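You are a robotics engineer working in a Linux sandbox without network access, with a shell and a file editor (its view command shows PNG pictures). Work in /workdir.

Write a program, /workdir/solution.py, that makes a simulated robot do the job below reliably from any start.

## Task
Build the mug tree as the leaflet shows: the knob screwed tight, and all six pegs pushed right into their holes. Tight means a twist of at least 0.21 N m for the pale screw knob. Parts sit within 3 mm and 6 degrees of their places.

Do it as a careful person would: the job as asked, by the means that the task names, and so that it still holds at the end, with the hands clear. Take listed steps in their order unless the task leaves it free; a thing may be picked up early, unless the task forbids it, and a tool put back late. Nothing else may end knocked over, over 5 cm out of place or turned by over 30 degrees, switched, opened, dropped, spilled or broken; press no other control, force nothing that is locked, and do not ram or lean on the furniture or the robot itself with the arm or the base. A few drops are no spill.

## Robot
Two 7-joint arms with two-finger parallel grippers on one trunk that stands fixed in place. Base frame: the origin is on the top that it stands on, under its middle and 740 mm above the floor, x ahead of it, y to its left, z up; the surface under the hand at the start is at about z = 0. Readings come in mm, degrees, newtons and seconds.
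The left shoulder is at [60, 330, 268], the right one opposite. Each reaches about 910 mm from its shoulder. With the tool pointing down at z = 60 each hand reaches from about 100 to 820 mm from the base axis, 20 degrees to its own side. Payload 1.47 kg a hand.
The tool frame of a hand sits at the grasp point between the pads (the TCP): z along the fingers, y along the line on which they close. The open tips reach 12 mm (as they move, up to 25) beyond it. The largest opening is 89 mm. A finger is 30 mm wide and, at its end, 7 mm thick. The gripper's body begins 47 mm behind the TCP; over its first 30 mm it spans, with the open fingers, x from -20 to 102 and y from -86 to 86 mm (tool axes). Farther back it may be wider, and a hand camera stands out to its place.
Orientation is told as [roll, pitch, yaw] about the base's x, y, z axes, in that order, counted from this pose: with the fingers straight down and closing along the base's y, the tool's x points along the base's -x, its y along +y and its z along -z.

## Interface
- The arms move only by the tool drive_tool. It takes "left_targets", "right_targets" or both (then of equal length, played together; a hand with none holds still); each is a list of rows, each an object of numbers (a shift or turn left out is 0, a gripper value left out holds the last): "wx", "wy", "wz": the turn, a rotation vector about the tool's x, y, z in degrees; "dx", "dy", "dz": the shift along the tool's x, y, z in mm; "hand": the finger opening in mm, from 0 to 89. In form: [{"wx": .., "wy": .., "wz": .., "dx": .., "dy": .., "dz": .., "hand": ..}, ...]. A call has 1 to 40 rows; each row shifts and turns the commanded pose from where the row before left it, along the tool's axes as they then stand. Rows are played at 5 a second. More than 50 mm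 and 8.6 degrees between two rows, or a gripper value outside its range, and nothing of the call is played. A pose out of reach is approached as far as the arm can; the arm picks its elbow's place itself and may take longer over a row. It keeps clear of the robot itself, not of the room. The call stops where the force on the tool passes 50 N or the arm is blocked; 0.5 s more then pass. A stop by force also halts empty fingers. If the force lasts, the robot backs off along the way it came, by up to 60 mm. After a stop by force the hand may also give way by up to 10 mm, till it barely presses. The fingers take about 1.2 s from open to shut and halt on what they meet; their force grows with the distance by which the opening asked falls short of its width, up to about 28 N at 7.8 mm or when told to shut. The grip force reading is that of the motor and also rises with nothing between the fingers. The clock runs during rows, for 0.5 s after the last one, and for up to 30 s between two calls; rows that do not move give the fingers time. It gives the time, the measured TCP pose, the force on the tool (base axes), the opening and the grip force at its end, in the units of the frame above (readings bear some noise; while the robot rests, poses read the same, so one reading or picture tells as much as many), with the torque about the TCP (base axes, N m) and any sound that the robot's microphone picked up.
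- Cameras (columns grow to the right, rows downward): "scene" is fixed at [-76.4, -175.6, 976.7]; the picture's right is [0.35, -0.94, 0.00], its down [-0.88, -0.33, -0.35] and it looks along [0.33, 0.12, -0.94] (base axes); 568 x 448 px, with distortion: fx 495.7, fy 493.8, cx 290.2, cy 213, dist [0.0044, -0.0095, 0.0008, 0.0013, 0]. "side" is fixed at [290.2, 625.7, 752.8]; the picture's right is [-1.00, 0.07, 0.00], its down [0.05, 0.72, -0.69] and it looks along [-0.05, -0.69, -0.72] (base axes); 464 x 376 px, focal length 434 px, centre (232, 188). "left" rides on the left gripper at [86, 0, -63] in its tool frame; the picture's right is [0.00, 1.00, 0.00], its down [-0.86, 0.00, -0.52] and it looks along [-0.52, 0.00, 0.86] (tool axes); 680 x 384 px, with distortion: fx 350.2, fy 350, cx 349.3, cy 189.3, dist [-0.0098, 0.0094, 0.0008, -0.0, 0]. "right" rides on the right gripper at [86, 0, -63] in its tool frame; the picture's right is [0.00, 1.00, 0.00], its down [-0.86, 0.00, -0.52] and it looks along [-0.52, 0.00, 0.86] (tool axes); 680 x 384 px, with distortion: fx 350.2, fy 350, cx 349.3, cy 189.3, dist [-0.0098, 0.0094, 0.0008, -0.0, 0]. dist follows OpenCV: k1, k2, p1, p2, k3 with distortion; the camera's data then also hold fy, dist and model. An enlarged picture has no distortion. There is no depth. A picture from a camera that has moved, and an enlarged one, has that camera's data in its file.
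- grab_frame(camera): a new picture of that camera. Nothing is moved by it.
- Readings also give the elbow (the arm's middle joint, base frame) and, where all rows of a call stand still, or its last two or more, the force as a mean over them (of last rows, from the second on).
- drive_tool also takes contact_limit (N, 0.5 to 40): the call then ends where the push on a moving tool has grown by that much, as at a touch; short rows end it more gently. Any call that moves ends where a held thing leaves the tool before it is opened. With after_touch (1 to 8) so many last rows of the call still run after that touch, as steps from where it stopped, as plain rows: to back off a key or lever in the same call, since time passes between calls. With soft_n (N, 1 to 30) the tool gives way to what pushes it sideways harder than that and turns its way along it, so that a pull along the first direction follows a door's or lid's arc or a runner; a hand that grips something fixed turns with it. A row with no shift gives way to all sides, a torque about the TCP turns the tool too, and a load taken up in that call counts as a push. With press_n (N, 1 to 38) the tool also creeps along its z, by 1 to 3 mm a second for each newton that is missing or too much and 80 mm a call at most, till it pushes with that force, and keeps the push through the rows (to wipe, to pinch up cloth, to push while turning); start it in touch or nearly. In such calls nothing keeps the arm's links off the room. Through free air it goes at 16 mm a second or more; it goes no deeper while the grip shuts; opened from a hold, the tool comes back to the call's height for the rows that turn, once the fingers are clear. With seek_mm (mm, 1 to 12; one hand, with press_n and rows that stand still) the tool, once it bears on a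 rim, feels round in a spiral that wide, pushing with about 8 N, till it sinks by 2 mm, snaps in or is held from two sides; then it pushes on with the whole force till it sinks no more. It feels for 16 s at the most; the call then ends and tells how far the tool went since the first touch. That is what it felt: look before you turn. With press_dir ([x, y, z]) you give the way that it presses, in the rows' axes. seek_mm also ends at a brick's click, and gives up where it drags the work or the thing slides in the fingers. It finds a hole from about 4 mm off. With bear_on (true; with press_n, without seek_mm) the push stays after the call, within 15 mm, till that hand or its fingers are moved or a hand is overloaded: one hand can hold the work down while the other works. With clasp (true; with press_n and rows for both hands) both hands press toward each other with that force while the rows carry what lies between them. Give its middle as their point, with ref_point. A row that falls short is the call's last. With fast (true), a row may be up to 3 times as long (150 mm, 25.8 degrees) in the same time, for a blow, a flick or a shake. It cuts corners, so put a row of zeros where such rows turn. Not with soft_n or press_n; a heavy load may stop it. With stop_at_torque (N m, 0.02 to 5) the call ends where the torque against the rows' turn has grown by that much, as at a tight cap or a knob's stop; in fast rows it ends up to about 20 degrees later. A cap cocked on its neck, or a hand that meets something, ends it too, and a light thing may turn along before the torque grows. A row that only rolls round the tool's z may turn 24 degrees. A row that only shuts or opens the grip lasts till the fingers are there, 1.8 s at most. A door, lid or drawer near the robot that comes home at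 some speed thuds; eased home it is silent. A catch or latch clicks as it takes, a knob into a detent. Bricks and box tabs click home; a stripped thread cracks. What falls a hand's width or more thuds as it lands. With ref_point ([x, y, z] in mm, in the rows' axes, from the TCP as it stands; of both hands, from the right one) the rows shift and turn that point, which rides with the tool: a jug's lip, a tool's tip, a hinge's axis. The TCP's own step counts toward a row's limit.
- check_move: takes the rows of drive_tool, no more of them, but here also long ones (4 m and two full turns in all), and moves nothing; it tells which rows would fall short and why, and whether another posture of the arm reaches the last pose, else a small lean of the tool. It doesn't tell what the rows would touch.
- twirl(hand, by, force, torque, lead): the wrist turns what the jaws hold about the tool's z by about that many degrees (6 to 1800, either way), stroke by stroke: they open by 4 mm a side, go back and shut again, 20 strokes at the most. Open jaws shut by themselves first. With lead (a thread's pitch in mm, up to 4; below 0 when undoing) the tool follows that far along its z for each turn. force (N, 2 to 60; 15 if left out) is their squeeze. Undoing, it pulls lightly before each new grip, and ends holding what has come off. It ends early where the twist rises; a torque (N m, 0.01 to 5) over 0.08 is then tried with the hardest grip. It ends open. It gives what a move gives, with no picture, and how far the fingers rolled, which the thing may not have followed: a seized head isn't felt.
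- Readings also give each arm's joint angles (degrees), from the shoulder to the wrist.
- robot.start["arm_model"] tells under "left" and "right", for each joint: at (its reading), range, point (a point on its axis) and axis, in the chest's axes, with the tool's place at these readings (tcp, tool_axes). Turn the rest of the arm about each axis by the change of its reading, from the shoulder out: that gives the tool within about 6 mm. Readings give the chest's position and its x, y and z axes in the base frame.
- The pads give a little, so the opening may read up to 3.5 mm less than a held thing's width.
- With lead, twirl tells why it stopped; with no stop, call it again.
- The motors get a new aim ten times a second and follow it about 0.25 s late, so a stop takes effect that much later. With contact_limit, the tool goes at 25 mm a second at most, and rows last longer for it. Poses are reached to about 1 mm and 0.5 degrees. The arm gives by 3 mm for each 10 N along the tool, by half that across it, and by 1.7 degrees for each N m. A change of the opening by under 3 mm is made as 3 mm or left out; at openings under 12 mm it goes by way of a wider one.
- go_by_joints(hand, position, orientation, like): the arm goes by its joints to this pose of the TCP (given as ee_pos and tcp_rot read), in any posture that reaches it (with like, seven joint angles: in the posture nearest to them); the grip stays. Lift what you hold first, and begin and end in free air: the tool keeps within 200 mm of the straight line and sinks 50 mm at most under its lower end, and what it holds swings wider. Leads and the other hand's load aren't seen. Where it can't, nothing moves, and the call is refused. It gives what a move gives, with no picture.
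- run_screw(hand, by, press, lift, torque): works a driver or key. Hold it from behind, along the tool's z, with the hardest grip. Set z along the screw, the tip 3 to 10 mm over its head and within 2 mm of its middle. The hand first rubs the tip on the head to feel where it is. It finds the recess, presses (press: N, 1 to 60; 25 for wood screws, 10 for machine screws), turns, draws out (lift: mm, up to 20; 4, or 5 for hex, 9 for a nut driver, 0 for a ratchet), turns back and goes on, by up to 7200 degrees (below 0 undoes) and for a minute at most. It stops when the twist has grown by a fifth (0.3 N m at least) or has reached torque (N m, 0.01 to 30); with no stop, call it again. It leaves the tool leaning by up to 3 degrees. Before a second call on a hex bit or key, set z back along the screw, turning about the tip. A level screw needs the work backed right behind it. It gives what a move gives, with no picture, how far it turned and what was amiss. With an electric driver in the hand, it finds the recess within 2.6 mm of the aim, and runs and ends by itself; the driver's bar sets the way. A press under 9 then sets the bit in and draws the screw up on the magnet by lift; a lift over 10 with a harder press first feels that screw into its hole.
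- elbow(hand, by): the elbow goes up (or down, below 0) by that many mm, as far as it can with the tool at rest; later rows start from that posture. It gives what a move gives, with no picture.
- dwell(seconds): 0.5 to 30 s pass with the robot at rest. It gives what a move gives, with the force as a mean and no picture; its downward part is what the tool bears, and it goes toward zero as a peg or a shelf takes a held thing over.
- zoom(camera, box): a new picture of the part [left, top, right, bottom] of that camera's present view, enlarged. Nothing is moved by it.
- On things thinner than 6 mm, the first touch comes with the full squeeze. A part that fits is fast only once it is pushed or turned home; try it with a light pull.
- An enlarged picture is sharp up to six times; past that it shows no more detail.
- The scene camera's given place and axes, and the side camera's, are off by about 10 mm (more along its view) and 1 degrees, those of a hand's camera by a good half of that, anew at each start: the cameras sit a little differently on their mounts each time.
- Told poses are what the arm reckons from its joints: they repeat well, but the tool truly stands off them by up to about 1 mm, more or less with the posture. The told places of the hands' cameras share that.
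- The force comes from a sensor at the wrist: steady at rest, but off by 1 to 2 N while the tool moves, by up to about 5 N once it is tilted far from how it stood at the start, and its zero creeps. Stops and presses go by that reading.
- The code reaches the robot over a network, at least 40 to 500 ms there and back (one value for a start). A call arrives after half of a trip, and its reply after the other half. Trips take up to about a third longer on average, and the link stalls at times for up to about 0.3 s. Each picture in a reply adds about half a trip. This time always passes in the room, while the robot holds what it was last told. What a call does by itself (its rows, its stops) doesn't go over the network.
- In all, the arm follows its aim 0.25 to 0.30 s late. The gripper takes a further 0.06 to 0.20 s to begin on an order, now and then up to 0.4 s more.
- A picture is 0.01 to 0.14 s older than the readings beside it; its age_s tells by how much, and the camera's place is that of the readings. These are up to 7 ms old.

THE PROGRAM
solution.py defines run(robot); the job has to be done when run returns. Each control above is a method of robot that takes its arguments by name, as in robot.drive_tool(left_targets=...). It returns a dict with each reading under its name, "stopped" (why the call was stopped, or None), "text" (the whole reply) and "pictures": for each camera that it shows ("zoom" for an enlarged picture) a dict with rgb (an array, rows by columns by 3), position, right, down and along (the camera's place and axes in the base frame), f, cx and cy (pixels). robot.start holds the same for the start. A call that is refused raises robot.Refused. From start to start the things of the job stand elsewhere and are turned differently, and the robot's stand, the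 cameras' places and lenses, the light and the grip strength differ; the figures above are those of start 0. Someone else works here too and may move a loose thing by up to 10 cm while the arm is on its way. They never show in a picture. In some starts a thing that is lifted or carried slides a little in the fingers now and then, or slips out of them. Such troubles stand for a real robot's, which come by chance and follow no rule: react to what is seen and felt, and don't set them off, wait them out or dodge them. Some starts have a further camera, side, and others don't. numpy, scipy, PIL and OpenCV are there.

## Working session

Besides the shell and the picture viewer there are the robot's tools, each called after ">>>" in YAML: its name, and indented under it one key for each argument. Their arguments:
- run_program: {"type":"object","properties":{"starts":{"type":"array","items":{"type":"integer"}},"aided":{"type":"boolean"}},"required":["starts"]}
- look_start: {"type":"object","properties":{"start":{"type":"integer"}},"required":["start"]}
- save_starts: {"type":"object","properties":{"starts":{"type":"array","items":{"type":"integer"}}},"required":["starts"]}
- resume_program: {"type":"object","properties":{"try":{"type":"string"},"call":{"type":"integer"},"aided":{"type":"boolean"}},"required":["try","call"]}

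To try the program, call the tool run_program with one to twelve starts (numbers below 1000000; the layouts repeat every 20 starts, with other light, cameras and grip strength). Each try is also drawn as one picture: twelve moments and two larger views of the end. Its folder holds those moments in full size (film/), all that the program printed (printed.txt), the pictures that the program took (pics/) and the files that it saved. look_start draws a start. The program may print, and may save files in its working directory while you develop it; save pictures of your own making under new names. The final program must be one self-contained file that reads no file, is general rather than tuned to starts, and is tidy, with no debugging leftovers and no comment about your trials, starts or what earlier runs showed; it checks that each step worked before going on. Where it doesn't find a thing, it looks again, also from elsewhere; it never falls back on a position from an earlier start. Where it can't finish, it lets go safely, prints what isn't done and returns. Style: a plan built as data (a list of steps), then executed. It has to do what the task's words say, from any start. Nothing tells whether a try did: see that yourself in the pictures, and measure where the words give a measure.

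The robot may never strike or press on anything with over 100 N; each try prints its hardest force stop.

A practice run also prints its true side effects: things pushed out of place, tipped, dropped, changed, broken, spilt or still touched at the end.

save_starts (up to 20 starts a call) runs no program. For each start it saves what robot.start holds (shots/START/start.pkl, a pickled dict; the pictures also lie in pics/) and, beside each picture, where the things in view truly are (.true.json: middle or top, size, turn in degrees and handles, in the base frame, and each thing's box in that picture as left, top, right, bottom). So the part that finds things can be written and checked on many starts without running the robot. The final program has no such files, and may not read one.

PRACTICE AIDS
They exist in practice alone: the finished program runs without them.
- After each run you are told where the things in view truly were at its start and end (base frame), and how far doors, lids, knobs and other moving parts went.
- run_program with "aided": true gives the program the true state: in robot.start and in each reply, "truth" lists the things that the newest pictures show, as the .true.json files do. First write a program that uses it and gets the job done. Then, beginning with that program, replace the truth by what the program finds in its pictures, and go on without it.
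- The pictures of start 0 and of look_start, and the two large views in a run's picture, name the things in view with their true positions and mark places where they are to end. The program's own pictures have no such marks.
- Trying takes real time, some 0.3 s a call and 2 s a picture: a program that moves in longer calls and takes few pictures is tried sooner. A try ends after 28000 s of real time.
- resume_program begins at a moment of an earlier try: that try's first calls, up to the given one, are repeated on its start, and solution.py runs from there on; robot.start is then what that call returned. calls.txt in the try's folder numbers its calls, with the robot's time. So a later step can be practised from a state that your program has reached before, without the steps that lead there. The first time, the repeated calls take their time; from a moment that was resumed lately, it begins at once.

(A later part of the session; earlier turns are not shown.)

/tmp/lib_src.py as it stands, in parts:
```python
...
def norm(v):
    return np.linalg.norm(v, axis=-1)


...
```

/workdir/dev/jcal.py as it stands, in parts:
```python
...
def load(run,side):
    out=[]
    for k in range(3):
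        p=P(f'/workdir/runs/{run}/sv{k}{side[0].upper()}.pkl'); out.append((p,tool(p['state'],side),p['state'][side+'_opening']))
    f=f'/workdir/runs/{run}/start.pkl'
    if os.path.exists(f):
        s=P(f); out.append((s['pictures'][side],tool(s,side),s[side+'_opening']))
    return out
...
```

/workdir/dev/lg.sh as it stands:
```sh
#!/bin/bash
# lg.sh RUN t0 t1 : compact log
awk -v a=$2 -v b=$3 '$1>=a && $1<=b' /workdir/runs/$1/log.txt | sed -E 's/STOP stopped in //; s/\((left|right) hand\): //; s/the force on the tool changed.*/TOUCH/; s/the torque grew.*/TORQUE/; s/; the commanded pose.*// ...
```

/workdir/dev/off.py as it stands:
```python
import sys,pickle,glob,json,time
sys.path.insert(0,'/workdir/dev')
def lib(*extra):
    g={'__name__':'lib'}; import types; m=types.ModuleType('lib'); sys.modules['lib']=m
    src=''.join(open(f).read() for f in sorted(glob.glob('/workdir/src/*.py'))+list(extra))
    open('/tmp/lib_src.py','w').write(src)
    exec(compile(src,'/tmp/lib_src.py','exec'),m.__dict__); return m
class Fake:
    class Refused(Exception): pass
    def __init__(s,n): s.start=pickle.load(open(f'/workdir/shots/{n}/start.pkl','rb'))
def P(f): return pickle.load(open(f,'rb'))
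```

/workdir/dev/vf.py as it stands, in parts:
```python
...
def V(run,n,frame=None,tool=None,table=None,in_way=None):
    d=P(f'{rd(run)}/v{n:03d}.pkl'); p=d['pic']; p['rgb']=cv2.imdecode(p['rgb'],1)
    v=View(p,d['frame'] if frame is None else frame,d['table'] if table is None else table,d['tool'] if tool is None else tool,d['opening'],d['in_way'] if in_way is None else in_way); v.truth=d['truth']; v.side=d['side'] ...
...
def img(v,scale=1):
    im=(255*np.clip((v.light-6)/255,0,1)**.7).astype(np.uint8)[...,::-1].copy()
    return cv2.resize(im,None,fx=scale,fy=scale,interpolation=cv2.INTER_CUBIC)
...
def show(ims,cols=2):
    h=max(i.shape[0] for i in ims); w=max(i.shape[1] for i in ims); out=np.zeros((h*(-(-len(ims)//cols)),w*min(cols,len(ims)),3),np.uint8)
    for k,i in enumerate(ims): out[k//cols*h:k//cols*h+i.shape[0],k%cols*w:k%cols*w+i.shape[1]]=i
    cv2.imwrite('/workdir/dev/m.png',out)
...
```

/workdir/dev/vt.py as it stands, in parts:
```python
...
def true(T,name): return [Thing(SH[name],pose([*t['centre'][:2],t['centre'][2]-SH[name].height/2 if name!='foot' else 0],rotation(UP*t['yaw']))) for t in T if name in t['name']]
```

View /workdir/dev/m.png

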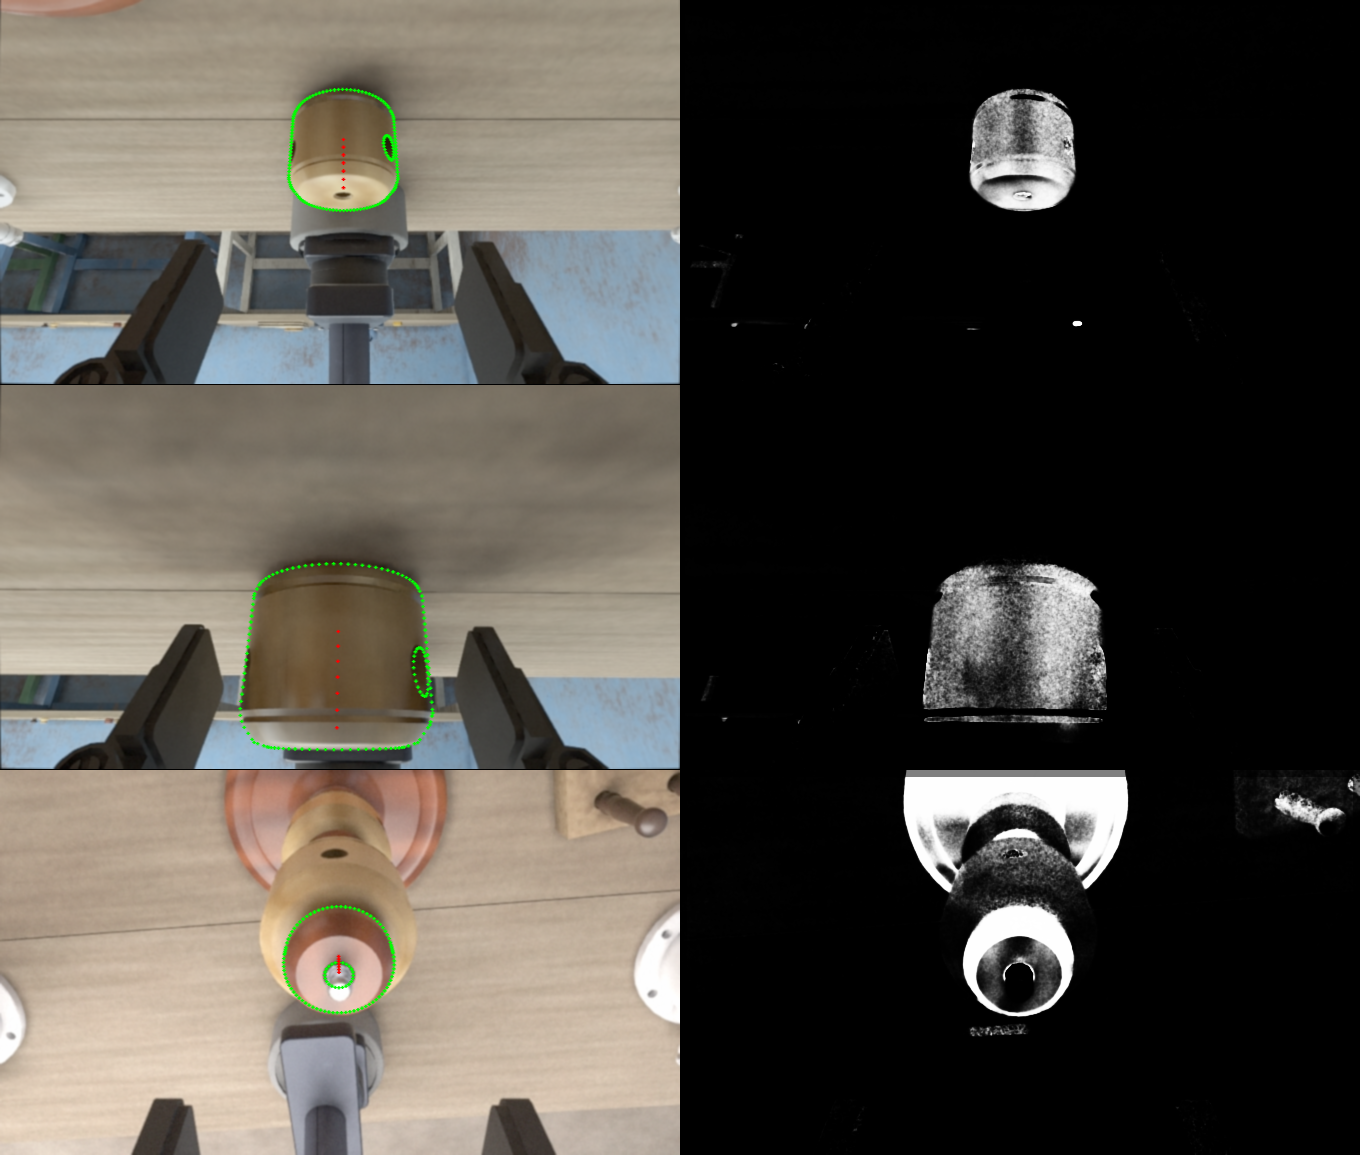

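```bash
cd /workdir; W=200 dev/lg.sh 022_start94 592 760 | grep -vE "REFUSED|measure_held|roll n|views_from" | cut -c1-200 | head -90
```

```text
 592.9 r fit_peg n6 p[147.1 37.3 303.6] F[-0.1 0.1 0.1] tw-0.06 o29.6 
 592.9 PIC 76 right fit_peg>look
 592.9 fit#122 fit_peg>measure_seated_peg v[76] ['peg'] d[0.4 -0.5 -1.9] r[1.9 -0. 0.3] -> [160.1 142.4 215.6] yaw-97.3 ag1.00 n99
 592.9 ===== upper peg 2
 597.6 r take_peg>park>travel n15 p[321.7 -427.8 410.6] F[0.2 -0.2 0.] tw0.01 o29.6 
 599.8 l present_hole>turn_tree>set_fingers n1 p[161.6 153.6 299.] F[0.1 0. 0.2] tw0.00 o55.2 
 599.8 PIC 77 left turn_tree>over_knob>look
 599.8 fit#123 turn_tree>over_knob>measure_tree v[77] ['hub', 'collar', 'knob'] d[0.4 -0.7 0.7] r[0. 0. 0.] -> [161.7 153.2 200.7] yaw142.8 ag0.98 n247
 600.8 l turn_tree>steer n1 p[161.4 153.8 305.] F[0.2 0. 0.2] tw-0.01 o55.2 
 610.2 PIC 78 left present_hole>turn_tree>look
 612.1 l present_hole>turn_tree>set_fingers n1 p[161.6 153. 305.2] F[0.2 -0.2 0.3] tw0.11 o31.2 
 613.1 l present_hole>turn_tree>bear_down n2 {'press_n': 12.0, 'press_dir': [-0.01, -0.0, 1.0], 'bear_on': True} p[161.5 153. 304.9] F[-1.5 3.1 15.1] tw0.10 o31.2 
 618.0 r take>go>travel n13 p[128.4 -111.8 169.1] F[0.4 0.1 0.1] tw-0.00 o29.6 
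 618.0 PIC 79 right fetch>take>look
 618.0 fit#124 inspect>confirm>settle v[79] ['peg'] d[-0.7 -0.4 0.] r[0. 0. 0.] -> [126.3 -114. 8.] yaw0.0 ag0.98 n100
 620.0 r take>steer n3 p[125.9 -114.6 135.4] F[0.3 0.2 0.1] tw0.02 o29.6 
 623.5 r take>steer n3 c5 p[125.7 -114. 83.1] F[0.2 0.2 0.] tw0.01 o29.6 
 624.5 r take>steer n2 c5 p[126.7 -114.2 73.8] F[0.3 0.1 0.1] tw0.02 o29.6 
 624.5 PIC 80 right fetch>take>look
 624.5 fit#125 take>confirm>settle v[80] ['peg'] d[-0.9 0.1 0.] r[0. 0. 0.] -> [125.4 -113.9 8.] yaw0.0 ag1.00 n76
 626.0 r fetch>take>set_fingers n1 p[126.7 -114.2 73.8] F[0.2 0.1 0.2] tw0.01 o14.0 
 627.6 r fetch>take n5 p[126.8 -114.1 103.3] F[0.2 0. 0.1] tw-0.00 o14.0 
 628.8 r fetch>take n3 p[126.9 -114. 163.4] F[0.3 0.1 0.] tw-0.00 o14.0 
 631.5 r fit_peg>go>travel n10 p[190.6 38.2 306.5] F[-0.1 -0.3 0.4] tw-0.07 o14.0 
 631.5 PIC 81 right fit_peg>measure_load>look
 631.5 held v81 peg [-1.2 0. 18.3] -> [-1.1 0.1 18.9] turn0.2 ag1.00
 631.5 PIC 82 right fit_peg>sight_hole>look
 631.5 fit#127 fit_peg>sight_hole>measure_hub v[82] ['hub'] d[-0.2 -0.3 -0.1] r[0. 0. 0.] -> [161.5 152.8 199.9] yaw42.8 ag1.00 n105
 631.5 fit#128 sight_hole>measure_hub>measure_holes v[82] ['hub'] d[0. -0. -0.] r[0. 0. 3.1] -> [161.6 152.8 199.8] yaw29.9 ag0.98 n132
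 631.5 fit#129 sight_hole>measure_hub>measure_holes v[82] ['hub'] d[0. -0. -0.] r[0. 0. -0.5] -> [161.6 152.8 199.9] yaw30.3 ag0.98 n132
 631.5 fit#130 sight_hole>measure_hub>measure_holes v[82] ['hub'] d[0. -0. -0.] r[0. 0. -0.1] -> [161.6 152.8 199.9] yaw34.6 ag0.92 n130
 634.5 r fit_peg>steer n6 p[162.3 57.2 287.] F[-0.3 0.2 0.2] tw-0.05 o14.0 
 634.5 PIC 83 right fit_peg>measure_load>look
 634.5 held v83 peg [-1.1 0.1 18.9] -> [-1.2 0.1 19.] turn0.1 ag1.00
 634.5 PIC 84 right fit_peg>sight_hole>look
 634.5 fit#132 fit_peg>sight_hole>measure_hub v[84] ['hub'] d[-0.3 0.1 -0.4] r[0. 0. 0.] -> [161.3 153. 199.6] yaw30.3 ag0.97 n98
 634.5 fit#133 sight_hole>measure_hub>measure_holes v[84] ['hub'] d[0. -0. -0.] r[0. 0. 3.7] -> [161.3 153. 199.5] yaw30.0 ag0.95 n122
 634.5 fit#134 sight_hole>measure_hub>measure_holes v[84] ['hub'] d[-0. -0. -0.] r[0. 0. -0.] -> [161.3 152.9 199.5] yaw30.3 ag0.95 n122
 634.5 fit#135 sight_hole>measure_hub>measure_holes v[84] ['hub'] d[-0. 0. -0.] r[0. 0. 0.5] -> [161.3 153. 199.6] yaw34.8 ag0.90 n122
 636.5 r push_in>steer n2 p[162.5 65.2 275.4] F[-0.4 -0.1 0.1] tw-0.05 o14.0 
 640.3 r fit_peg>push_in n16 c7 p[162.3 83.9 263.5] F[0.5 -1. 0.] tw-0.06 o14.0 
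 641.7 r fit_peg>push_in n4 c13 p[162.9 90.3 258.5] F[-1.1 -9. 5.6] tw-0.05 o14.0 
 642.9 r fit_peg>release>set_fingers n1 p[162.7 92.1 256.3] F[0.1 -0.3 0.3] tw-0.05 o30.0 
 644.6 r fit_peg n6 p[162.8 34.9 304.4] F[-0.1 0. 0.6] tw-0.05 o30.0 
 644.6 PIC 85 right fit_peg>look
 644.6 fit#136 fit_peg>measure_seated_peg v[85] ['peg'] d[0.5 -1. -1.4] r[1.9 0.5 0.6] -> [161.1 140.8 215.7] yaw-90.0 ag0.99 n97
 644.6 ===== upper peg 3
 649.4 r turn_tree>park>travel n15 p[321.1 -429.3 411.3] F[0.2 0.2 -0.1] tw0.01 o30.0 
 651.0 r turn_tree>park>straighten n0 {'position': [321.1, -429.3, 411.3], 'orientation': [-0.3, 0.1, -135.2], 'like': [-0.17, -36.84, -12.5, 118.15, -7.53, 97.97, -56.28]} p[320.7 -429.2 411.3] F[0.2
 652.4 l present_hole>turn_tree>set_fingers n1 p[161.8 152.8 298.9] F[0.2 -0.1 0.1] tw-0.00 o54.4 
 652.4 PIC 86 left turn_tree>over_knob>look
 652.4 fit#137 turn_tree>over_knob>measure_tree v[86] ['hub', 'collar', 'knob'] d[0.3 -1.1 0.2] r[0. 0. 0.] -> [161.5 151.8 200.2] yaw30.0 ag0.97 n243
 653.4 l turn_tree>steer n1 p[161.1 151.8 305.9] F[0.1 0. -0.1] tw-0.01 o54.4 
 663.6 PIC 87 left present_hole>turn_tree>look
 666.1 l present_hole>turn_tree>set_fingers n1 p[161.4 152.3 303.8] F[-0.1 -0.5 -3.7] tw-0.01 o30.0 
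 667.1 l present_hole>turn_tree>bear_down n2 {'press_n': 12.0, 'press_dir': [-0.0, 0.01, 1.0], 'bear_on': True} p[161.5 152.2 303.6] F[-2.4 4.7 15.1] tw-0.01 o30.0 
 671.0 r take>go>travel n12 p[165.1 -144.1 169.] F[0.1 0. 0.4] tw0.01 o30.0 
 671.0 PIC 88 right fetch>take>look
 671.0 fit#138 inspect>confirm>settle v[88] ['peg'] d[-1.2 -0.3 0.] r[0. 0. 0.] -> [162.3 -145.2 8.] yaw0.0 ag1.00 n97
 672.9 r take>steer n3 p[161.9 -145.1 134.9] F[0.1 -0.1 0.1] tw0.01 o30.0 
 676.1 r take>steer n3 c5 p[162.1 -145.3 83.6] F[0. 0. 0.] tw-0.00 o30.0 
 677.3 r take>steer n3 c5 p[161.9 -145.2 73.9] F[0.1 -0.2 -0.1] tw0.01 o30.0 
 677.3 PIC 89 right fetch>take>look
 677.3 fit#139 take>confirm>settle v[89] ['peg'] d[-0.5 -0. 0.] r[0. 0. 0.] -> [161.8 -145.2 8.] yaw0.0 ag0.96 n76
 678.9 r fetch>take>set_fingers n1 p[161.8 -145.4 73.8] F[0.1 -0.1 0.1] tw0.01 o14.0 
 680.5 r fetch>take n5 p[161.9 -145.5 104.2] F[0.2 0.1 -0.2] tw-0.00 o14.0 
 681.6 r fetch>take n3 p[161.8 -145.1 163.2] F[0.2 -0.1 -0.2] tw-0.00 o14.0 
 684.8 r fit_peg>go>travel n11 p[204.6 40. 307.] F[-0.2 -0.5 0.7] tw-0.05 o14.0 
 684.8 PIC 90 right fit_peg>measure_load>look
 684.8 held v90 peg [-0.1 0. 18.3] -> [-0. -0. 18.4] turn0.1 ag1.00
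 684.8 PIC 91 right fit_peg>sight_hole>look
 684.8 fit#141 fit_peg>sight_hole>measure_hub v[91] ['hub'] d[-0.4 0. -0.7] r[0. 0. 0.] -> [161.1 151.8 199.3] yaw-70.0 ag0.38 n106
 684.8 !!!!! Lost a hub is not where it should be
 688.0 l recover>stand_off>set_fingers n1 p[160.7 151.9 296.] F[0. -0.3 0.] tw-0.01 o54.8 
 689.1 l recover>stand_off n3 p[161.1 152.1 366.1] F[0.2 0.1 -0.2] tw-0.01 o54.8 
 701.6 fit#142 place_foot>find_foot>settle v[92, 93, 94] ['foot'] d[-3.3 2. 0.] r[0. 0. 0.] -> [151.7 138. 0.] yaw0.0 ag0.68 n167
 701.6 STOCK foot [151.7 138.] [('mallet', 110, -516, 122, 0)] leaflet (array([650., -50.]), np.float64(68.00000000000001)) wall (array([0.7, 0.7, 0.]), np.float64(1045.0))
 706.8 l reach_for_knob>go>travel n19 p[151.8 137.8 370.1] F[0.1 0. -0.1] tw0.00 o54.8 
 706.8 PIC 95 left reach_for_knob>over_knob>look
 706.8 fit#143 reach_for_knob>over_knob>measure_tree v[95] ['hub', 'collar', 'knob'] d[1. -0.9 0.8] r[0. 0. 0.] -> [152.7 137.1 200.8] yaw-70.0 ag0.95 n246
 707.9 l reach_for_knob>steer n1 p[153.3 137.3 347.1] F[0.3 -0.1 0.] tw-0.00 o54.8 
 710.2 l reach_for_knob>steer n3 c5 p[152.2 136.9 304.8] F[0.2 -0.1 -0.1] tw-0.00 o54.8 
 711.5 l present_hole>turn_tree>set_fingers n1 p[152.2 136.9 305.1] F[0.2 -0.1 -0.1] tw-0.00 o54.8 
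 711.5 PIC 96 left turn_tree>over_knob>look
 711.5 fit#144 turn_tree>over_knob>measure_tree v[96] ['hub', 'collar', 'knob'] d[0.5 0.2 0.1] r[0. 0. 0.] -> [153.2 137.4 200.1] yaw-70.0 ag0.97 n247
 712.6 l turn_tree>steer n1 p[153.1 137. 305.1] F[0.2 0. 0.1] tw-0.00 o54.8 
 714.2 l present_hole>turn_tree>set_fingers n1 p[153.3 137.1 305.] F[1.3 0.4 -0.1] tw-0.01 o31.2 
 715.2 l present_hole>turn_tree>bear_down n2 {'press_n': 12.0, 'press_dir': [0.01, 0.0, 1.0], 'bear_on': True} p[153.5 136.7 305.] F[-1.7 5.3 14.8] tw-0.02 o31.2 
 719.0 r fit_peg>go>travel n15 p[195.6 25.5 306.9] F[0. -0.1 0.5] tw-0.06 o14.0 
 719.0 PIC 97 right fit_peg>measure_load>look
```

View /workdir/runs/022_start94/film.png

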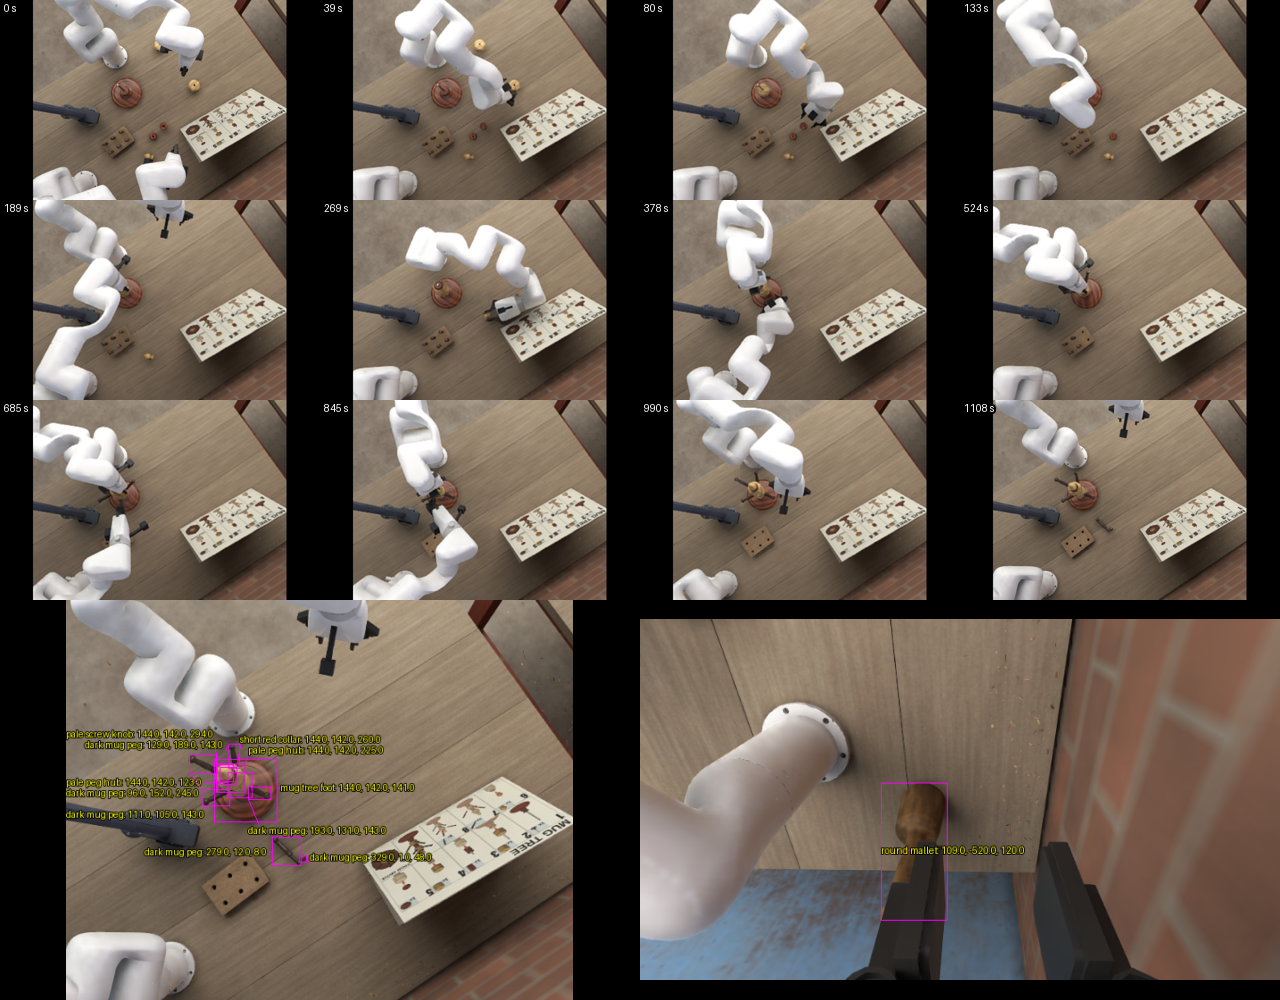

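```bash
cd /workdir; J=1 T=1 W=420 dev/lg.sh 022_start94 652 690 | grep -E "PIC (86|87|90)|roll|set_fingers|bear" | cut -c1-420; T=1 W=420 dev/lg.sh 022_start94 690 1000 | grep -E "PIC (92|95|9[89]|1[0-9][05]) |!!!" | cut -c1-380 | head -24; cat > /tmp/v3.py <<'E'
import sys,re; sys.path.insert(0,'/workdir/dev')
from vf import *
show([img(V(sys.argv[1],int(n))) for n in sys.argv[2:]],2)
E
python3 /tmp/v3.py 022_start94 78 86 87 91
```

```text
 652.4 l present_hole>turn_tree>set_fingers n1 p[161.8 152.8 298.9] F[0.2 -0.1 0.1] tw-0.00 o54.4 J[-8 -76 31 144 32 107 71] 
 652.4 PIC 86 left turn_tree>over_knob>look [('foot',162,153,141,8,0),('hub',162,153,123,90,0),('peg',205,128,143,38,52),('peg',119,128,143,-17,52),('peg',162,103,245,72,52),('hub',162,153,225,-90,0),('peg',162,202,143,-173,52),('peg',119,176,246,-110,51),('spacer',162,153,174,-87,0),('collar',162,153,260,47,0),('knob',162,153,294,-152,0)]
 655.0 l present_hole>turn_tree>roll n4 p[161.2 151.8 305.4] F[0.2 -0.2 0.2] tw-0.01 o45.6 J[-26 -86 32 140 37 119 113] ['the left upper arm leant on something, up to 8 N']
 658.0 l present_hole>turn_tree>roll n9 p[161.6 151.2 305.1] F[0.4 -3.6 0.1] tw0.17 o30.0 J[-8 -75 31 143 32 107 72] ['the left upper arm leant on something, up to 5 N']
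 659.8 l present_hole>turn_tree>roll n4 p[161.3 152.3 305.4] F[0.5 -0.2 -0.2] tw-0.00 o46.0 J[-26 -86 32 140 37 119 114] ['the left upper arm leant on something, up to 5 N']
 663.6 l present_hole>turn_tree>roll n9 p[161.4 152.3 303.8] F[0.1 -1.1 -2.9] tw-0.02 o30.0 J[-8 -75 31 143 31 108 72] ['the left upper arm leant on something, up to 5 N']
 663.6 PIC 87 left present_hole>turn_tree>look [('foot',153,138,141,-32,0),('hub',153,138,123,50,0),('peg',170,91,143,-2,52),('peg',104,146,143,-57,52),('peg',121,100,245,32,52),('hub',153,138,225,-130,0),('peg',185,176,143,147,52),('peg',136,184,245,-153,52),('spacer',153,138,174,-127,0),('collar',153,138,260,7,0),('knob',153,138,294,167,0)]
 666.1 l present_hole>turn_tree>set_fingers n1 p[161.4 152.3 303.8] F[-0.1 -0.5 -3.7] tw-0.01 o30.0 J[-8 -75 31 143 31 108 72] 
 667.1 l present_hole>turn_tree>bear_down n2 {'press_n': 12.0, 'press_dir': [-0.0, 0.01, 1.0], 'bear_on': True} p[161.5 152.2 303.6] F[-2.4 4.7 15.1] tw-0.01 o30.0 J[-8 -75 31 143 31 107 72] 
 678.9 r fetch>take>set_fingers n1 p[161.8 -145.4 73.8] F[0.1 -0.1 0.1] tw0.01 o14.0 J[40 -44 32 178 30 46 71] 
 684.8 PIC 90 right fit_peg>measure_load>look [('foot',153,137,141,-32,0),('hub',153,137,123,50,0),('peg',170,91,143,-2,52),('peg',105,146,143,-57,52),('peg',122,99,245,32,52),('hub',153,137,225,-130,0),('peg',185,175,143,147,52),('peg',136,184,245,-153,52),('peg',200,53,295,93,50),('spacer',153,137,174,-127,0),('collar',153,137,260,7,0),('knob',153,137,294,167,0)]
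 688.0 l recover>stand_off>set_fingers n1 p[160.7 151.9 296.] F[0. -0.3 0.] tw-0.01 o54.8 J[-7 -76 32 144 32 107 72] 
 696.1 PIC 92 left survey>views_from_above>look [('foot',153,137,141,-32,0),('hub',153,137,123,50,0),('peg',170,91,143,-2,52),('peg',105,146,143,-57,52),('peg',122,99,245,32,52),('hub',153,137,225,-130,0),('peg',185,175,143,147,52),('peg',136,184,245,-153,52),('peg',321,-430,392,124,0),('spacer',153,137,174,-127,0),('collar',153,137,260,7,0),('knob',153,137,294,167,0)]
 706.8 PIC 95 left reach_for_knob>over_knob>look [('foot',153,137,141,-32,0),('hub',153,137,123,50,0),('peg',170,91,143,-2,52),('peg',105,146,143,-57,52),('peg',122,99,245,32,52),('hub',153,137,225,-130,0),('peg',185,175,143,147,52),('peg',136,184,245,-153,52),('peg',321,-430,392,124,0),('spacer',153,137,174,-127,0),('collar',153,137,260,7,0),('knob',153,137,294,167,0)]
 719.0 PIC 98 right fit_peg>sight_hole>look [('foot',153,137,141,-32,0),('hub',153,137,123,50,0),('peg',170,91,143,-2,52),('peg',105,145,143,-57,52),('peg',122,99,245,32,52),('hub',153,137,225,-130,0),('peg',185,175,143,147,52),('peg',136,183,245,-153,52),('peg',192,38,295,93,50),('spacer',154,137,174,-127,0),('collar',153,137,260,7,0),('knob',153,137,294,167,0)]
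 719.0 !!!!! Misjudged the peg and its hole are far out of line
 726.3 PIC 99 left turn_tree>over_knob>look [('foot',153,137,141,-32,0),('hub',153,137,123,50,0),('peg',170,90,143,-2,52),('peg',105,145,143,-57,52),('peg',122,99,245,32,52),('hub',153,137,225,-130,0),('peg',185,175,143,147,52),('peg',136,183,245,-153,52),('peg',321,-430,392,124,0),('spacer',154,137,174,-127,0),('collar',153,137,260,7,0),('knob',153,137,294,167,0),('mallet',109
 753.0 PIC 100 left present_hole>turn_tree>look [('foot',154,136,141,45,0),('hub',154,136,123,127,0),('peg',204,142,143,75,52),('peg',135,91,143,20,52),('peg',184,97,245,109,52),('hub',154,136,225,-53,0),('peg',125,176,143,-137,52),('peg',105,130,245,-76,52),('peg',321,-430,392,124,0),('spacer',154,136,174,-51,0),('collar',154,136,260,83,0),('knob',154,136,294,-117,0),('mallet'
 761.0 !!!!! Misjudged the peg and its hole are far out of line
 768.3 PIC 105 right fit_peg>measure_load>look [('foot',153,135,141,40,0),('hub',153,135,123,122,0),('peg',202,137,143,70,52),('peg',130,91,143,15,52),('peg',177,92,246,102,51),('hub',153,135,225,-58,0),('peg',127,177,143,-141,52),('peg',103,133,245,-81,52),('peg',207,66,278,108,53),('spacer',153,135,174,-55,0),('collar',153,135,260,79,0),('knob',153,135,294,-122,0)]
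 768.3 !!!!! Lost the hole is not to be seen
 793.0 PIC 110 left reach_for_knob>over_knob>look [('foot',150,137,141,36,0),('hub',150,137,123,119,0),('peg',199,136,143,66,52),('peg',124,95,143,11,52),('peg',173,94,245,97,52),('hub',150,137,225,-61,0),('peg',127,181,143,-145,52),('peg',100,138,245,-84,52),('peg',321,-428,392,171,27),('spacer',150,137,174,-59,0),('collar',150,137,260,75,0),('knob',150,137,294,-125,0)]
 808.6 PIC 115 right fit_peg>sight_hole>look [('foot',147,139,141,34,0),('hub',147,139,123,116,0),('peg',196,135,143,64,52),('peg',119,98,143,9,52),('peg',166,94,246,96,51),('hub',147,139,225,-64,0),('peg',126,183,143,-147,52),('peg',97,142,245,-87,52),('peg',197,58,284,96,51),('spacer',147,139,174,-62,0),('collar',147,139,260,72,0),('knob',147,139,294,-128,0)]
 821.8 PIC 120 right fit_peg>measure_load>look [('foot',143,143,141,26,0),('hub',144,143,123,108,0),('peg',192,132,143,55,52),('peg',110,106,143,1,52),('peg',156,62,265,86,48),('hub',144,143,225,-72,0),('peg',128,190,143,-155,52),('peg',95,153,245,-95,52),('peg',171,54,277,90,50),('spacer',144,143,174,-70,0),('collar',143,143,260,64,0),('knob',143,143,294,-136,0)]
 829.2 PIC 125 right fit_peg>sight_hole>look [('foot',144,143,141,26,0),('hub',144,143,123,108,0),('peg',192,132,143,55,52),('peg',110,106,143,1,52),('peg',157,63,268,87,48),('hub',144,143,225,-72,0),('peg',128,190,143,-155,52),('peg',95,153,245,-95,52),('peg',172,56,280,90,50),('spacer',144,143,174,-70,0),('collar',143,143,260,64,0),('knob',144,143,294,-136,0)]
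 840.4 PIC 130 right fit_peg>measure_load>look [('foot',144,143,141,26,0),('hub',144,143,123,108,0),('peg',192,132,143,55,52),('peg',110,106,143,0,52),('peg',150,66,261,88,41),('hub',144,143,225,-72,0),('peg',128,190,143,-155,52),('peg',95,153,245,-95,52),('peg',164,65,274,89,50),('spacer',144,143,174,-70,0),('collar',143,143,260,64,0),('knob',144,143,294,-136,0)]
 846.6 !!!!! Trouble the peg does not go into its hole
 866.9 PIC 135 right fit_peg>sight_hole>look [('foot',144,143,141,26,0),('hub',144,143,123,108,0),('peg',192,132,143,55,52),('peg',110,106,143,1,52),('peg',156,45,281,88,42),('hub',144,143,225,-72,0),('peg',129,190,143,-155,52),('peg',95,153,245,-95,52),('peg',173,44,294,89,50),('spacer',144,143,174,-70,0),('collar',144,143,260,64,0),('knob',144,143,294,-136,0)]
 866.9 !!!!! Lost the hole is not to be seen
 896.2 PIC 140 left turn_tree>over_knob>look [('foot',144,143,141,26,0),('hub',144,143,123,108,0),('peg',192,132,143,55,52),('peg',110,106,143,1,52),('peg',328,-413,361,163,45),('hub',144,143,225,-72,0),('peg',128,190,143,-155,52),('peg',95,153,245,-95,52),('peg',322,-407,381,169,37),('spacer',144,143,174,-70,0),('collar',144,143,260,64,0),('knob',144,143,294,-136,0),('mallet',
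 903.6 !!!!! Lost the hole is not to be seen
 922.7 PIC 145 left survey>views_from_above>look [('foot',144,143,141,26,0),('hub',144,143,123,108,0),('peg',192,132,143,55,52),('peg',111,106,143,1,52),('peg',328,-412,362,164,45),('hub',144,143,225,-72,0),('peg',129,190,143,-155,52),('peg',95,153,245,-95,52),('peg',322,-407,382,170,37),('spacer',144,143,174,-70,0),('collar',144,143,260,64,0),('knob',144,143,294,-136,0)]
 939.8 !!!!! Lost the hole is not to be seen
 949.9 PIC 150 left survey>views_from_above>look [('foot',144,143,141,26,0),('hub',144,142,123,108,0),('peg',192,132,143,55,52),('peg',111,106,143,1,52),('peg',338,-423,361,119,44),('hub',144,142,225,-72,0),('peg',129,189,143,-155,52),('peg',96,153,245,-95,52),('peg',337,-414,381,124,37),('spacer',144,143,174,-70,0),('collar',144,142,260,64,0),('knob',144,143,294,-136,0)]
 972.5 PIC 155 right fit_peg>measure_load>look [('foot',144,142,141,26,0),('hub',144,142,123,108,0),('peg',192,132,143,55,52),('peg',111,106,143,1,52),('peg',155,45,281,88,43),('hub',144,142,225,-72,0),('peg',129,189,143,-155,52),('peg',96,153,245,-95,52),('peg',172,43,294,89,51),('spacer',144,142,174,-70,0),('collar',144,142,260,64,0),('knob',144,142,294,-136,0)]
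 972.5 !!!!! Lost the hole is not to be seen
```

View /workdir/dev/m.png

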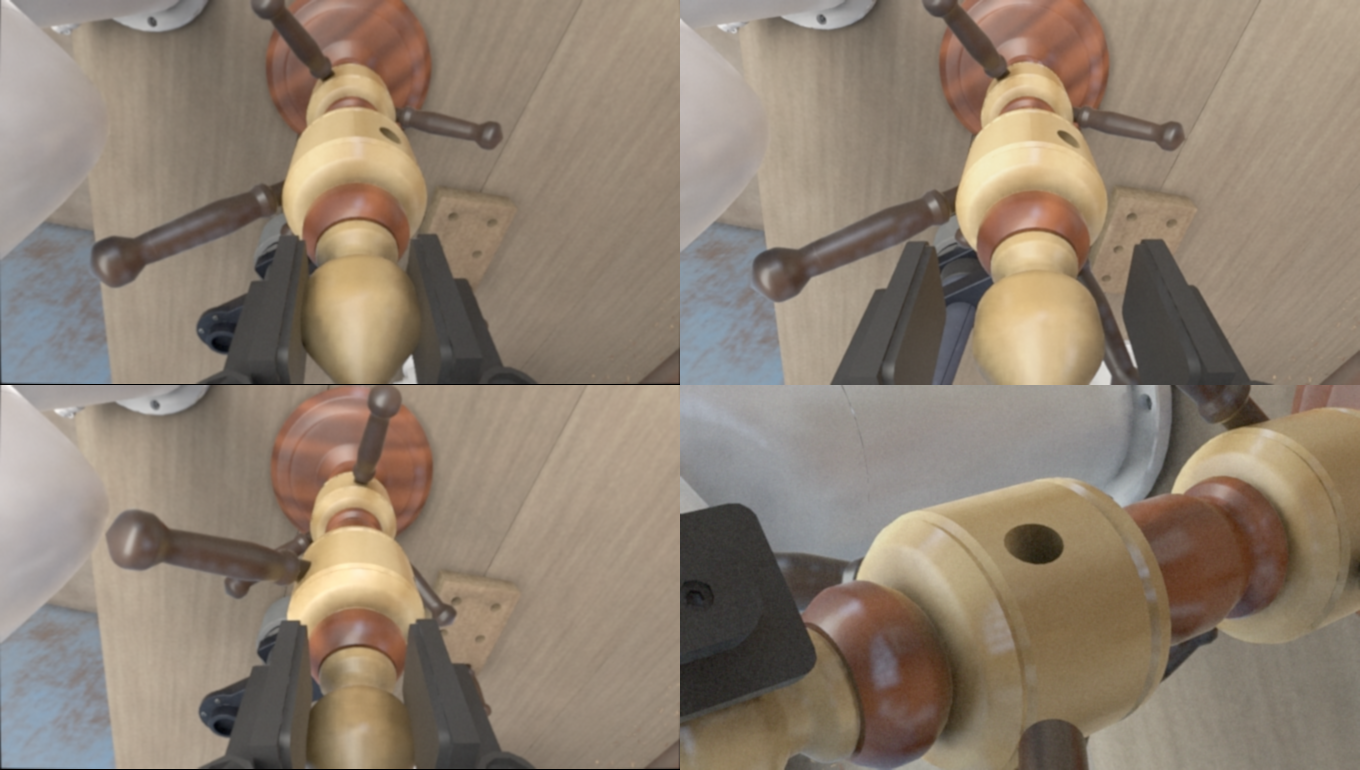

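```bash
cd /workdir; for r in runs/02[012]_*; do grep -ohE "\[['\"](the|a|something)[^]]*\]$" $r/log.txt | sed -E 's/[0-9]+/N/g' | sort | uniq -c | sed "s|^|$r |"; done | cut -c1-200; python3 - <<'E'
import re,json,glob,numpy as np
for n in range(20):
    T=json.load(open(glob.glob(f'/workdir/shots/{n}/pics/*scene*.true.json')[0]))
    T=T if isinstance(T,list) else T.get('things',T)
    f=[t for t in T if 'foot' in t['name']]
    if f:
        c=np.array(f[0].get('centre',f[0].get('middle')))[:2]; print(n,c,[int(np.linalg.norm(c-s)) for s in ([60,330],[60,-330])],end=' | ')
E
```

```text
runs/022_start86       4 ['the right forearm leant on something, up to N N', 'hardest press of base, trunk or arm so far: N N', 'stops so far: N']
runs/022_start94       4 ['the left upper arm leant on something, up to N N']
0 [268. -29.] [414, 365] | 1 [354. -30.] [464, 420] | 2 [176.  29.] [322, 377] | 3 [314.  -1.] [417, 415] | 4 [228. 128.] [262, 487] | 5 [291.  52.] [361, 446] | 6 [ 363. -111.] [535, 373] | 7 [334. 281.] [278, 669] | 8 [383.  57.] [422, 504] | 9 [205. -25.] [383, 337] | 10 [355.  28.] [422, 463] | 11 [194.  76.] [287, 427] | 12 [201.   0.] [358, 358] | 13 [300. 174.] [286, 558] | 14 [162. 155.] [202, 495] | 15 [357.   8.] [438, 449] | 16 [363.  91.] [385, 518] | 17 [284. -99.] [483, 321] | 18 [281. 105.] [315, 487] | 19 [232. -38.] [406, 338] | 
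```

```bash
cd /workdir; J=1 W=330 dev/lg.sh 022_start87 398 500 | grep -vE "measure_held|roll n|views_from|fit#|PIC" | head -50; echo ...; J=1 W=330 dev/lg.sh 022_start87 765 830 | grep -vE "measure_held|roll n|views_from|fit#|PIC" | head -30
```

```text
 404.2 r go>park>travel n25 p[322.9 -431.8 408.4] F[1. -0.7 0.1] tw-0.02 o59.7 J[-11 -35 -6 118 -4 97 -107] 
 407.5 l reach_for_knob>go>travel n10 p[337. 282.6 369.8] F[0.1 0. -0.1] tw-0.01 o55.0 J[-28 -42 23 126 15 94 96] 
 409.1 l reach_for_knob>steer n1 p[335.1 282.6 347.6] F[-0.1 -0.3 -0.3] tw-0.01 o55.0 J[-28 -44 24 130 16 91 95] 
 411.6 l reach_for_knob>steer n3 c5 p[335.3 281.7 304.2] F[0. -0.1 -0.2] tw-0.00 o55.0 J[-27 -46 25 138 18 85 95] 
 414.7 l present_hole>turn_tree>set_fingers n1 p[335.4 281.7 304.9] F[0.1 -0.1 0.1] tw-0.00 o55.0 J[-27 -46 25 138 18 85 95] 
 416.2 l turn_tree>steer n1 p[334.9 282.4 304.9] F[0.3 -0.1 0.] tw0.00 o55.0 J[-27 -45 25 137 18 85 95] 
 417.8 l present_hole>turn_tree>set_fingers n1 p[335.4 282.5 305.1] F[1.6 0.3 0.1] tw0.00 o30.8 J[-27 -45 25 137 18 85 95] 
 419.0 l present_hole>turn_tree>bear_down n2 {'press_n': 12.0, 'press_dir': [-0.0, 0.01, 1.0], 'bear_on': True} p[335.6 282.6 305.] F[-4.7 0.5 13.7] tw0.07 o30.8 J[-27 -45 25 138 18 85 95] 
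 429.3 r take>go>travel n24 p[699.4 -593.5 168.3] F[-2.1 7.5 2.9] tw-0.24 o29.6 J[-17 52 -11 51 8 77 65] 
 429.3 !!!!! Trouble the right arm fell short
 430.9 l recover>stand_off>set_fingers n1 p[335.2 281.8 298.9] F[0.2 0. 0.1] tw-0.00 o55.4 J[-27 -45 26 139 18 84 95] 
 432.3 l recover>stand_off n3 p[335.5 282.8 369.3] F[0. -0.1 0.2] tw-0.01 o55.4 J[-28 -42 23 126 15 94 96] 
 436.2 r go>park>travel n13 p[317.4 -441. 414.3] F[0.5 -0.6 -0.2] tw-0.01 o29.6 J[-11 -35 -8 116 -4 99 72] 
 436.2 !!!!! Trouble the right arm fell short
 437.5 r go>park>travel n1 p[320.6 -430.3 409.4] F[0.4 -0.4 0.1] tw-0.01 o29.6 J[-11 -36 -6 118 -4 97 74] 
 439.0 l reach_for_knob>go>travel n1 p[335.4 282.6 370.1] F[0.3 0.2 0.1] tw-0.01 o55.4 J[-28 -42 23 126 15 94 96] 
 440.6 l reach_for_knob>steer n1 p[335.2 281.8 346.5] F[-0.1 -0.1 0.1] tw-0.01 o55.4 J[-27 -44 24 130 16 91 96] 
 443.0 l reach_for_knob>steer n3 c5 p[336.1 282.8 304.9] F[-0.1 0. 0.3] tw-0.00 o55.4 J[-26 -45 25 138 18 85 95] 
 445.9 l present_hole>turn_tree>set_fingers n1 p[336.1 282.8 305.2] F[0. -0.1 0.3] tw-0.00 o55.4 J[-26 -45 25 138 18 85 95] 
 447.5 l turn_tree>steer n1 p[336.1 282.7 305.2] F[0. 0. 0.] tw-0.00 o55.4 J[-26 -45 25 137 17 85 95] 
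 449.1 l present_hole>turn_tree>set_fingers n1 p[336. 282.6 305.2] F[0.8 0.7 0.] tw-0.01 o30.8 J[-26 -45 25 138 17 85 95] 
 450.3 l present_hole>turn_tree>bear_down n2 {'press_n': 12.0, 'press_dir': [-0.0, -0.0, 1.0], 'bear_on': True} p[336.2 282.6 305.1] F[-5.6 0.7 15.4] tw0.05 o30.8 J[-26 -45 25 138 17 85 96] 
 457.0 r take>go>travel n13 p[695.4 -594.1 168.1] F[-1.7 6.1 2.1] tw-0.35 o29.6 J[-17 50 -10 53 7 76 80] 
 457.0 !!!!! Misjudged the peg rests otherwise than it seemed
 477.8 r take>go>travel n31 p[363.3 116.9 159.8] F[0.5 -2.5 2.] tw-0.02 o29.6 J[38 55 25 51 -3 111 28] 
 477.8 !!!!! Trouble the right arm fell short
 479.2 l recover>stand_off>set_fingers n1 p[335.2 282.3 298.6] F[0.3 0. 0.4] tw-0.00 o55.4 J[-26 -45 25 139 18 84 96] 
 480.6 l recover>stand_off n3 p[335.5 282.6 368.1] F[0. 0. -0.5] tw0.00 o55.4 J[-27 -43 23 126 15 94 96] 
 485.4 r take_peg>park>travel n17 p[319.5 -430.9 408.7] F[0.3 -0.3 0.2] tw-0.01 o29.6 J[-2 -36 -12 118 -7 98 -102] 
 486.9 l reach_for_knob>go>travel n1 p[336.1 281.9 370.3] F[0. 0.1 0.] tw0.00 o55.4 J[-27 -42 23 126 15 94 96] 
 488.3 l reach_for_knob>steer n1 p[336.3 281.5 347.] F[0.3 -0.1 0.2] tw0.00 o55.4 J[-27 -43 23 130 16 91 96] 
 490.8 l reach_for_knob>steer n3 c5 p[336.2 282.6 304.9] F[0.2 -0.2 0.3] tw-0.01 o55.4 J[-26 -45 25 138 17 85 95] 
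 493.6 l present_hole>turn_tree>set_fingers n1 p[336.1 282.8 305.1] F[0.3 -0.1 0.2] tw-0.00 o55.4 J[-26 -45 25 138 17 85 95] 
 495.1 l turn_tree>steer n1 p[336.1 283. 305.] F[-0.1 0.1 0.1] tw-0.00 o55.4 J[-26 -45 25 138 17 85 96] 
 496.7 l present_hole>turn_tree>set_fingers n1 p[336.3 283. 305.1] F[1.2 0.3 0.4] tw-0.00 o30.8 J[-26 -45 25 138 17 84 96] 
 497.9 l present_hole>turn_tree>bear_down n2 {'press_n': 12.0, 'press_dir': [0.0, -0.0, 1.0], 'bear_on': True} p[336.5 283. 305.] F[-4.6 0.4 13.8] tw0.03 o30.8 J[-26 -45 25 138 17 84 96] 
...
 765.6 r fit_peg>release>set_fingers n1 p[371.4 232.2 255.7] F[-1.5 1.5 -1.] tw-0.01 o30.0 J[-88 -37 118 93 85 83 -20] 
 767.8 r fit_peg n6 p[401.2 182.2 304.6] F[-1.2 1.2 -0.7] tw-0.01 o30.0 J[-90 -33 114 92 80 89 -19] 
 767.8 ===== upper peg 3
 773.0 r take_peg>park>travel n17 p[318.5 -429.6 408.6] F[0.7 -0.2 0.1] tw-0.02 o30.0 J[-78 -47 30 117 22 104 -50] 
 775.1 r take_peg>park>straighten n0 {'position': [318.5, -429.6, 408.6], 'orientation': [-0.3, 0.1, 179.6], 'like': [-16.7, -35.59, -2.63, 118.32, -1.54, 97.24, -19.04]} p[318.7 -429.6 408.4] F[0.3 -0.3 0.] tw-0.00 o30.0 J[-16 -36 -3 119 -2 97 -18] 
 777.5 l present_hole>turn_tree>set_fingers n1 p[340.3 281.8 298.5] F[0.3 -0.3 0.3] tw-0.01 o55.8 J[-24 -44 24 138 17 83 97] 
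 779.1 l turn_tree>steer n1 p[341.5 281.6 305.1] F[-0.2 -0.4 -0.1] tw0.00 o55.8 J[-24 -43 24 137 16 84 98] 
 794.9 l present_hole>turn_tree>set_fingers n1 p[341.5 282. 304.3] F[0.6 -0.5 -3.1] tw-0.01 o30.0 J[-24 -43 24 137 16 84 98] 
 796.1 l present_hole>turn_tree>bear_down n2 {'press_n': 12.0, 'press_dir': [-0.0, -0.0, 1.0], 'bear_on': True} p[341.8 282. 304.2] F[-6.4 0.4 13.8] tw0.05 o30.0 J[-24 -43 24 137 16 83 98] 
 796.1 !!!!! NoWay the peg is out of reach
 802.6 l recover>stand_off>set_fingers n1 p[341.4 281.9 295.4] F[0. -0.1 0.3] tw0.01 o55.0 J[-24 -43 24 139 16 82 98] 
 804.0 l recover>stand_off n3 p[340.9 281.8 365.5] F[-0.1 -0.2 -0.1] tw0.00 o55.0 J[-25 -41 22 126 14 93 98] 
 807.6 l go>park>travel n11 p[140.3 569.8 410.7] F[0.1 -0.4 0.1] tw0.00 o55.0 J[-20 -49 -26 120 -20 105 2] 
 808.7 l go>park>straighten n0 {'position': [140.3, 569.8, 410.7], 'orientation': [-0.1, 0.0, -135.1], 'like': [-20.66, -48.56, -25.46, 119.76, -19.48, 105.02, 1.6]} p[140.3 569.8 410.7] F[0. -0.5 0.2] tw-0.01 o55.0 J[-20 -49 -26 120 -20 105 2] 
 808.7 !!!!! NoWay the right arm finds no way
 812.4 l reach_for_knob>go>travel n11 p[340.7 282.2 369.6] F[-0.2 -0.1 0.1] tw-0.01 o55.0 J[-4 -37 9 126 5 91 33] 
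 814.0 l reach_for_knob>steer n1 p[340.5 282.3 347.2] F[-0.1 -0.1 -0.1] tw-0.00 o55.0 J[-4 -38 9 130 6 88 33] 
 816.5 l reach_for_knob>steer n3 c5 p[341.3 282.7 305.1] F[0. -0.4 -0.1] tw-0.00 o55.0 J[-4 -39 9 138 6 81 33] 
 818.3 l present_hole>turn_tree>set_fingers n1 p[341.3 282.9 305.2] F[0.2 -0.5 0.2] tw-0.01 o55.0 J[-4 -39 9 138 6 81 33] 
 819.9 l turn_tree>steer n1 p[341.4 282.9 305.3] F[-0.3 -0.1 -0.1] tw-0.01 o55.0 J[-4 -39 9 137 6 82 33] 
 821.5 l present_hole>turn_tree>set_fingers n1 p[341.5 282.6 305.2] F[0.4 -1.4 0.3] tw0.00 o31.2 J[-4 -39 9 137 6 82 33] 
 822.7 l present_hole>turn_tree>bear_down n2 {'press_n': 12.0, 'press_dir': [0.01, 0.0, 1.0], 'bear_on': True} p[341.6 282.6 305.2] F[-6. -0.1 13.2] tw-0.02 o31.2 J[-4 -39 9 137 6 81 33] 
 822.7 !!!!! NoWay the peg is out of reach
 827.9 l recover>stand_off>set_fingers n1 p[341.9 282.4 298.7] F[-0.1 -0.1 -0.3] tw0.00 o54.2 J[-4 -39 10 138 6 81 33] 
 829.3 l recover>stand_off n3 p[341.9 282.7 368.9] F[-0.1 -0.4 0.] tw0.00 o54.2 J[-4 -37 9 125 5 91 33] 
```

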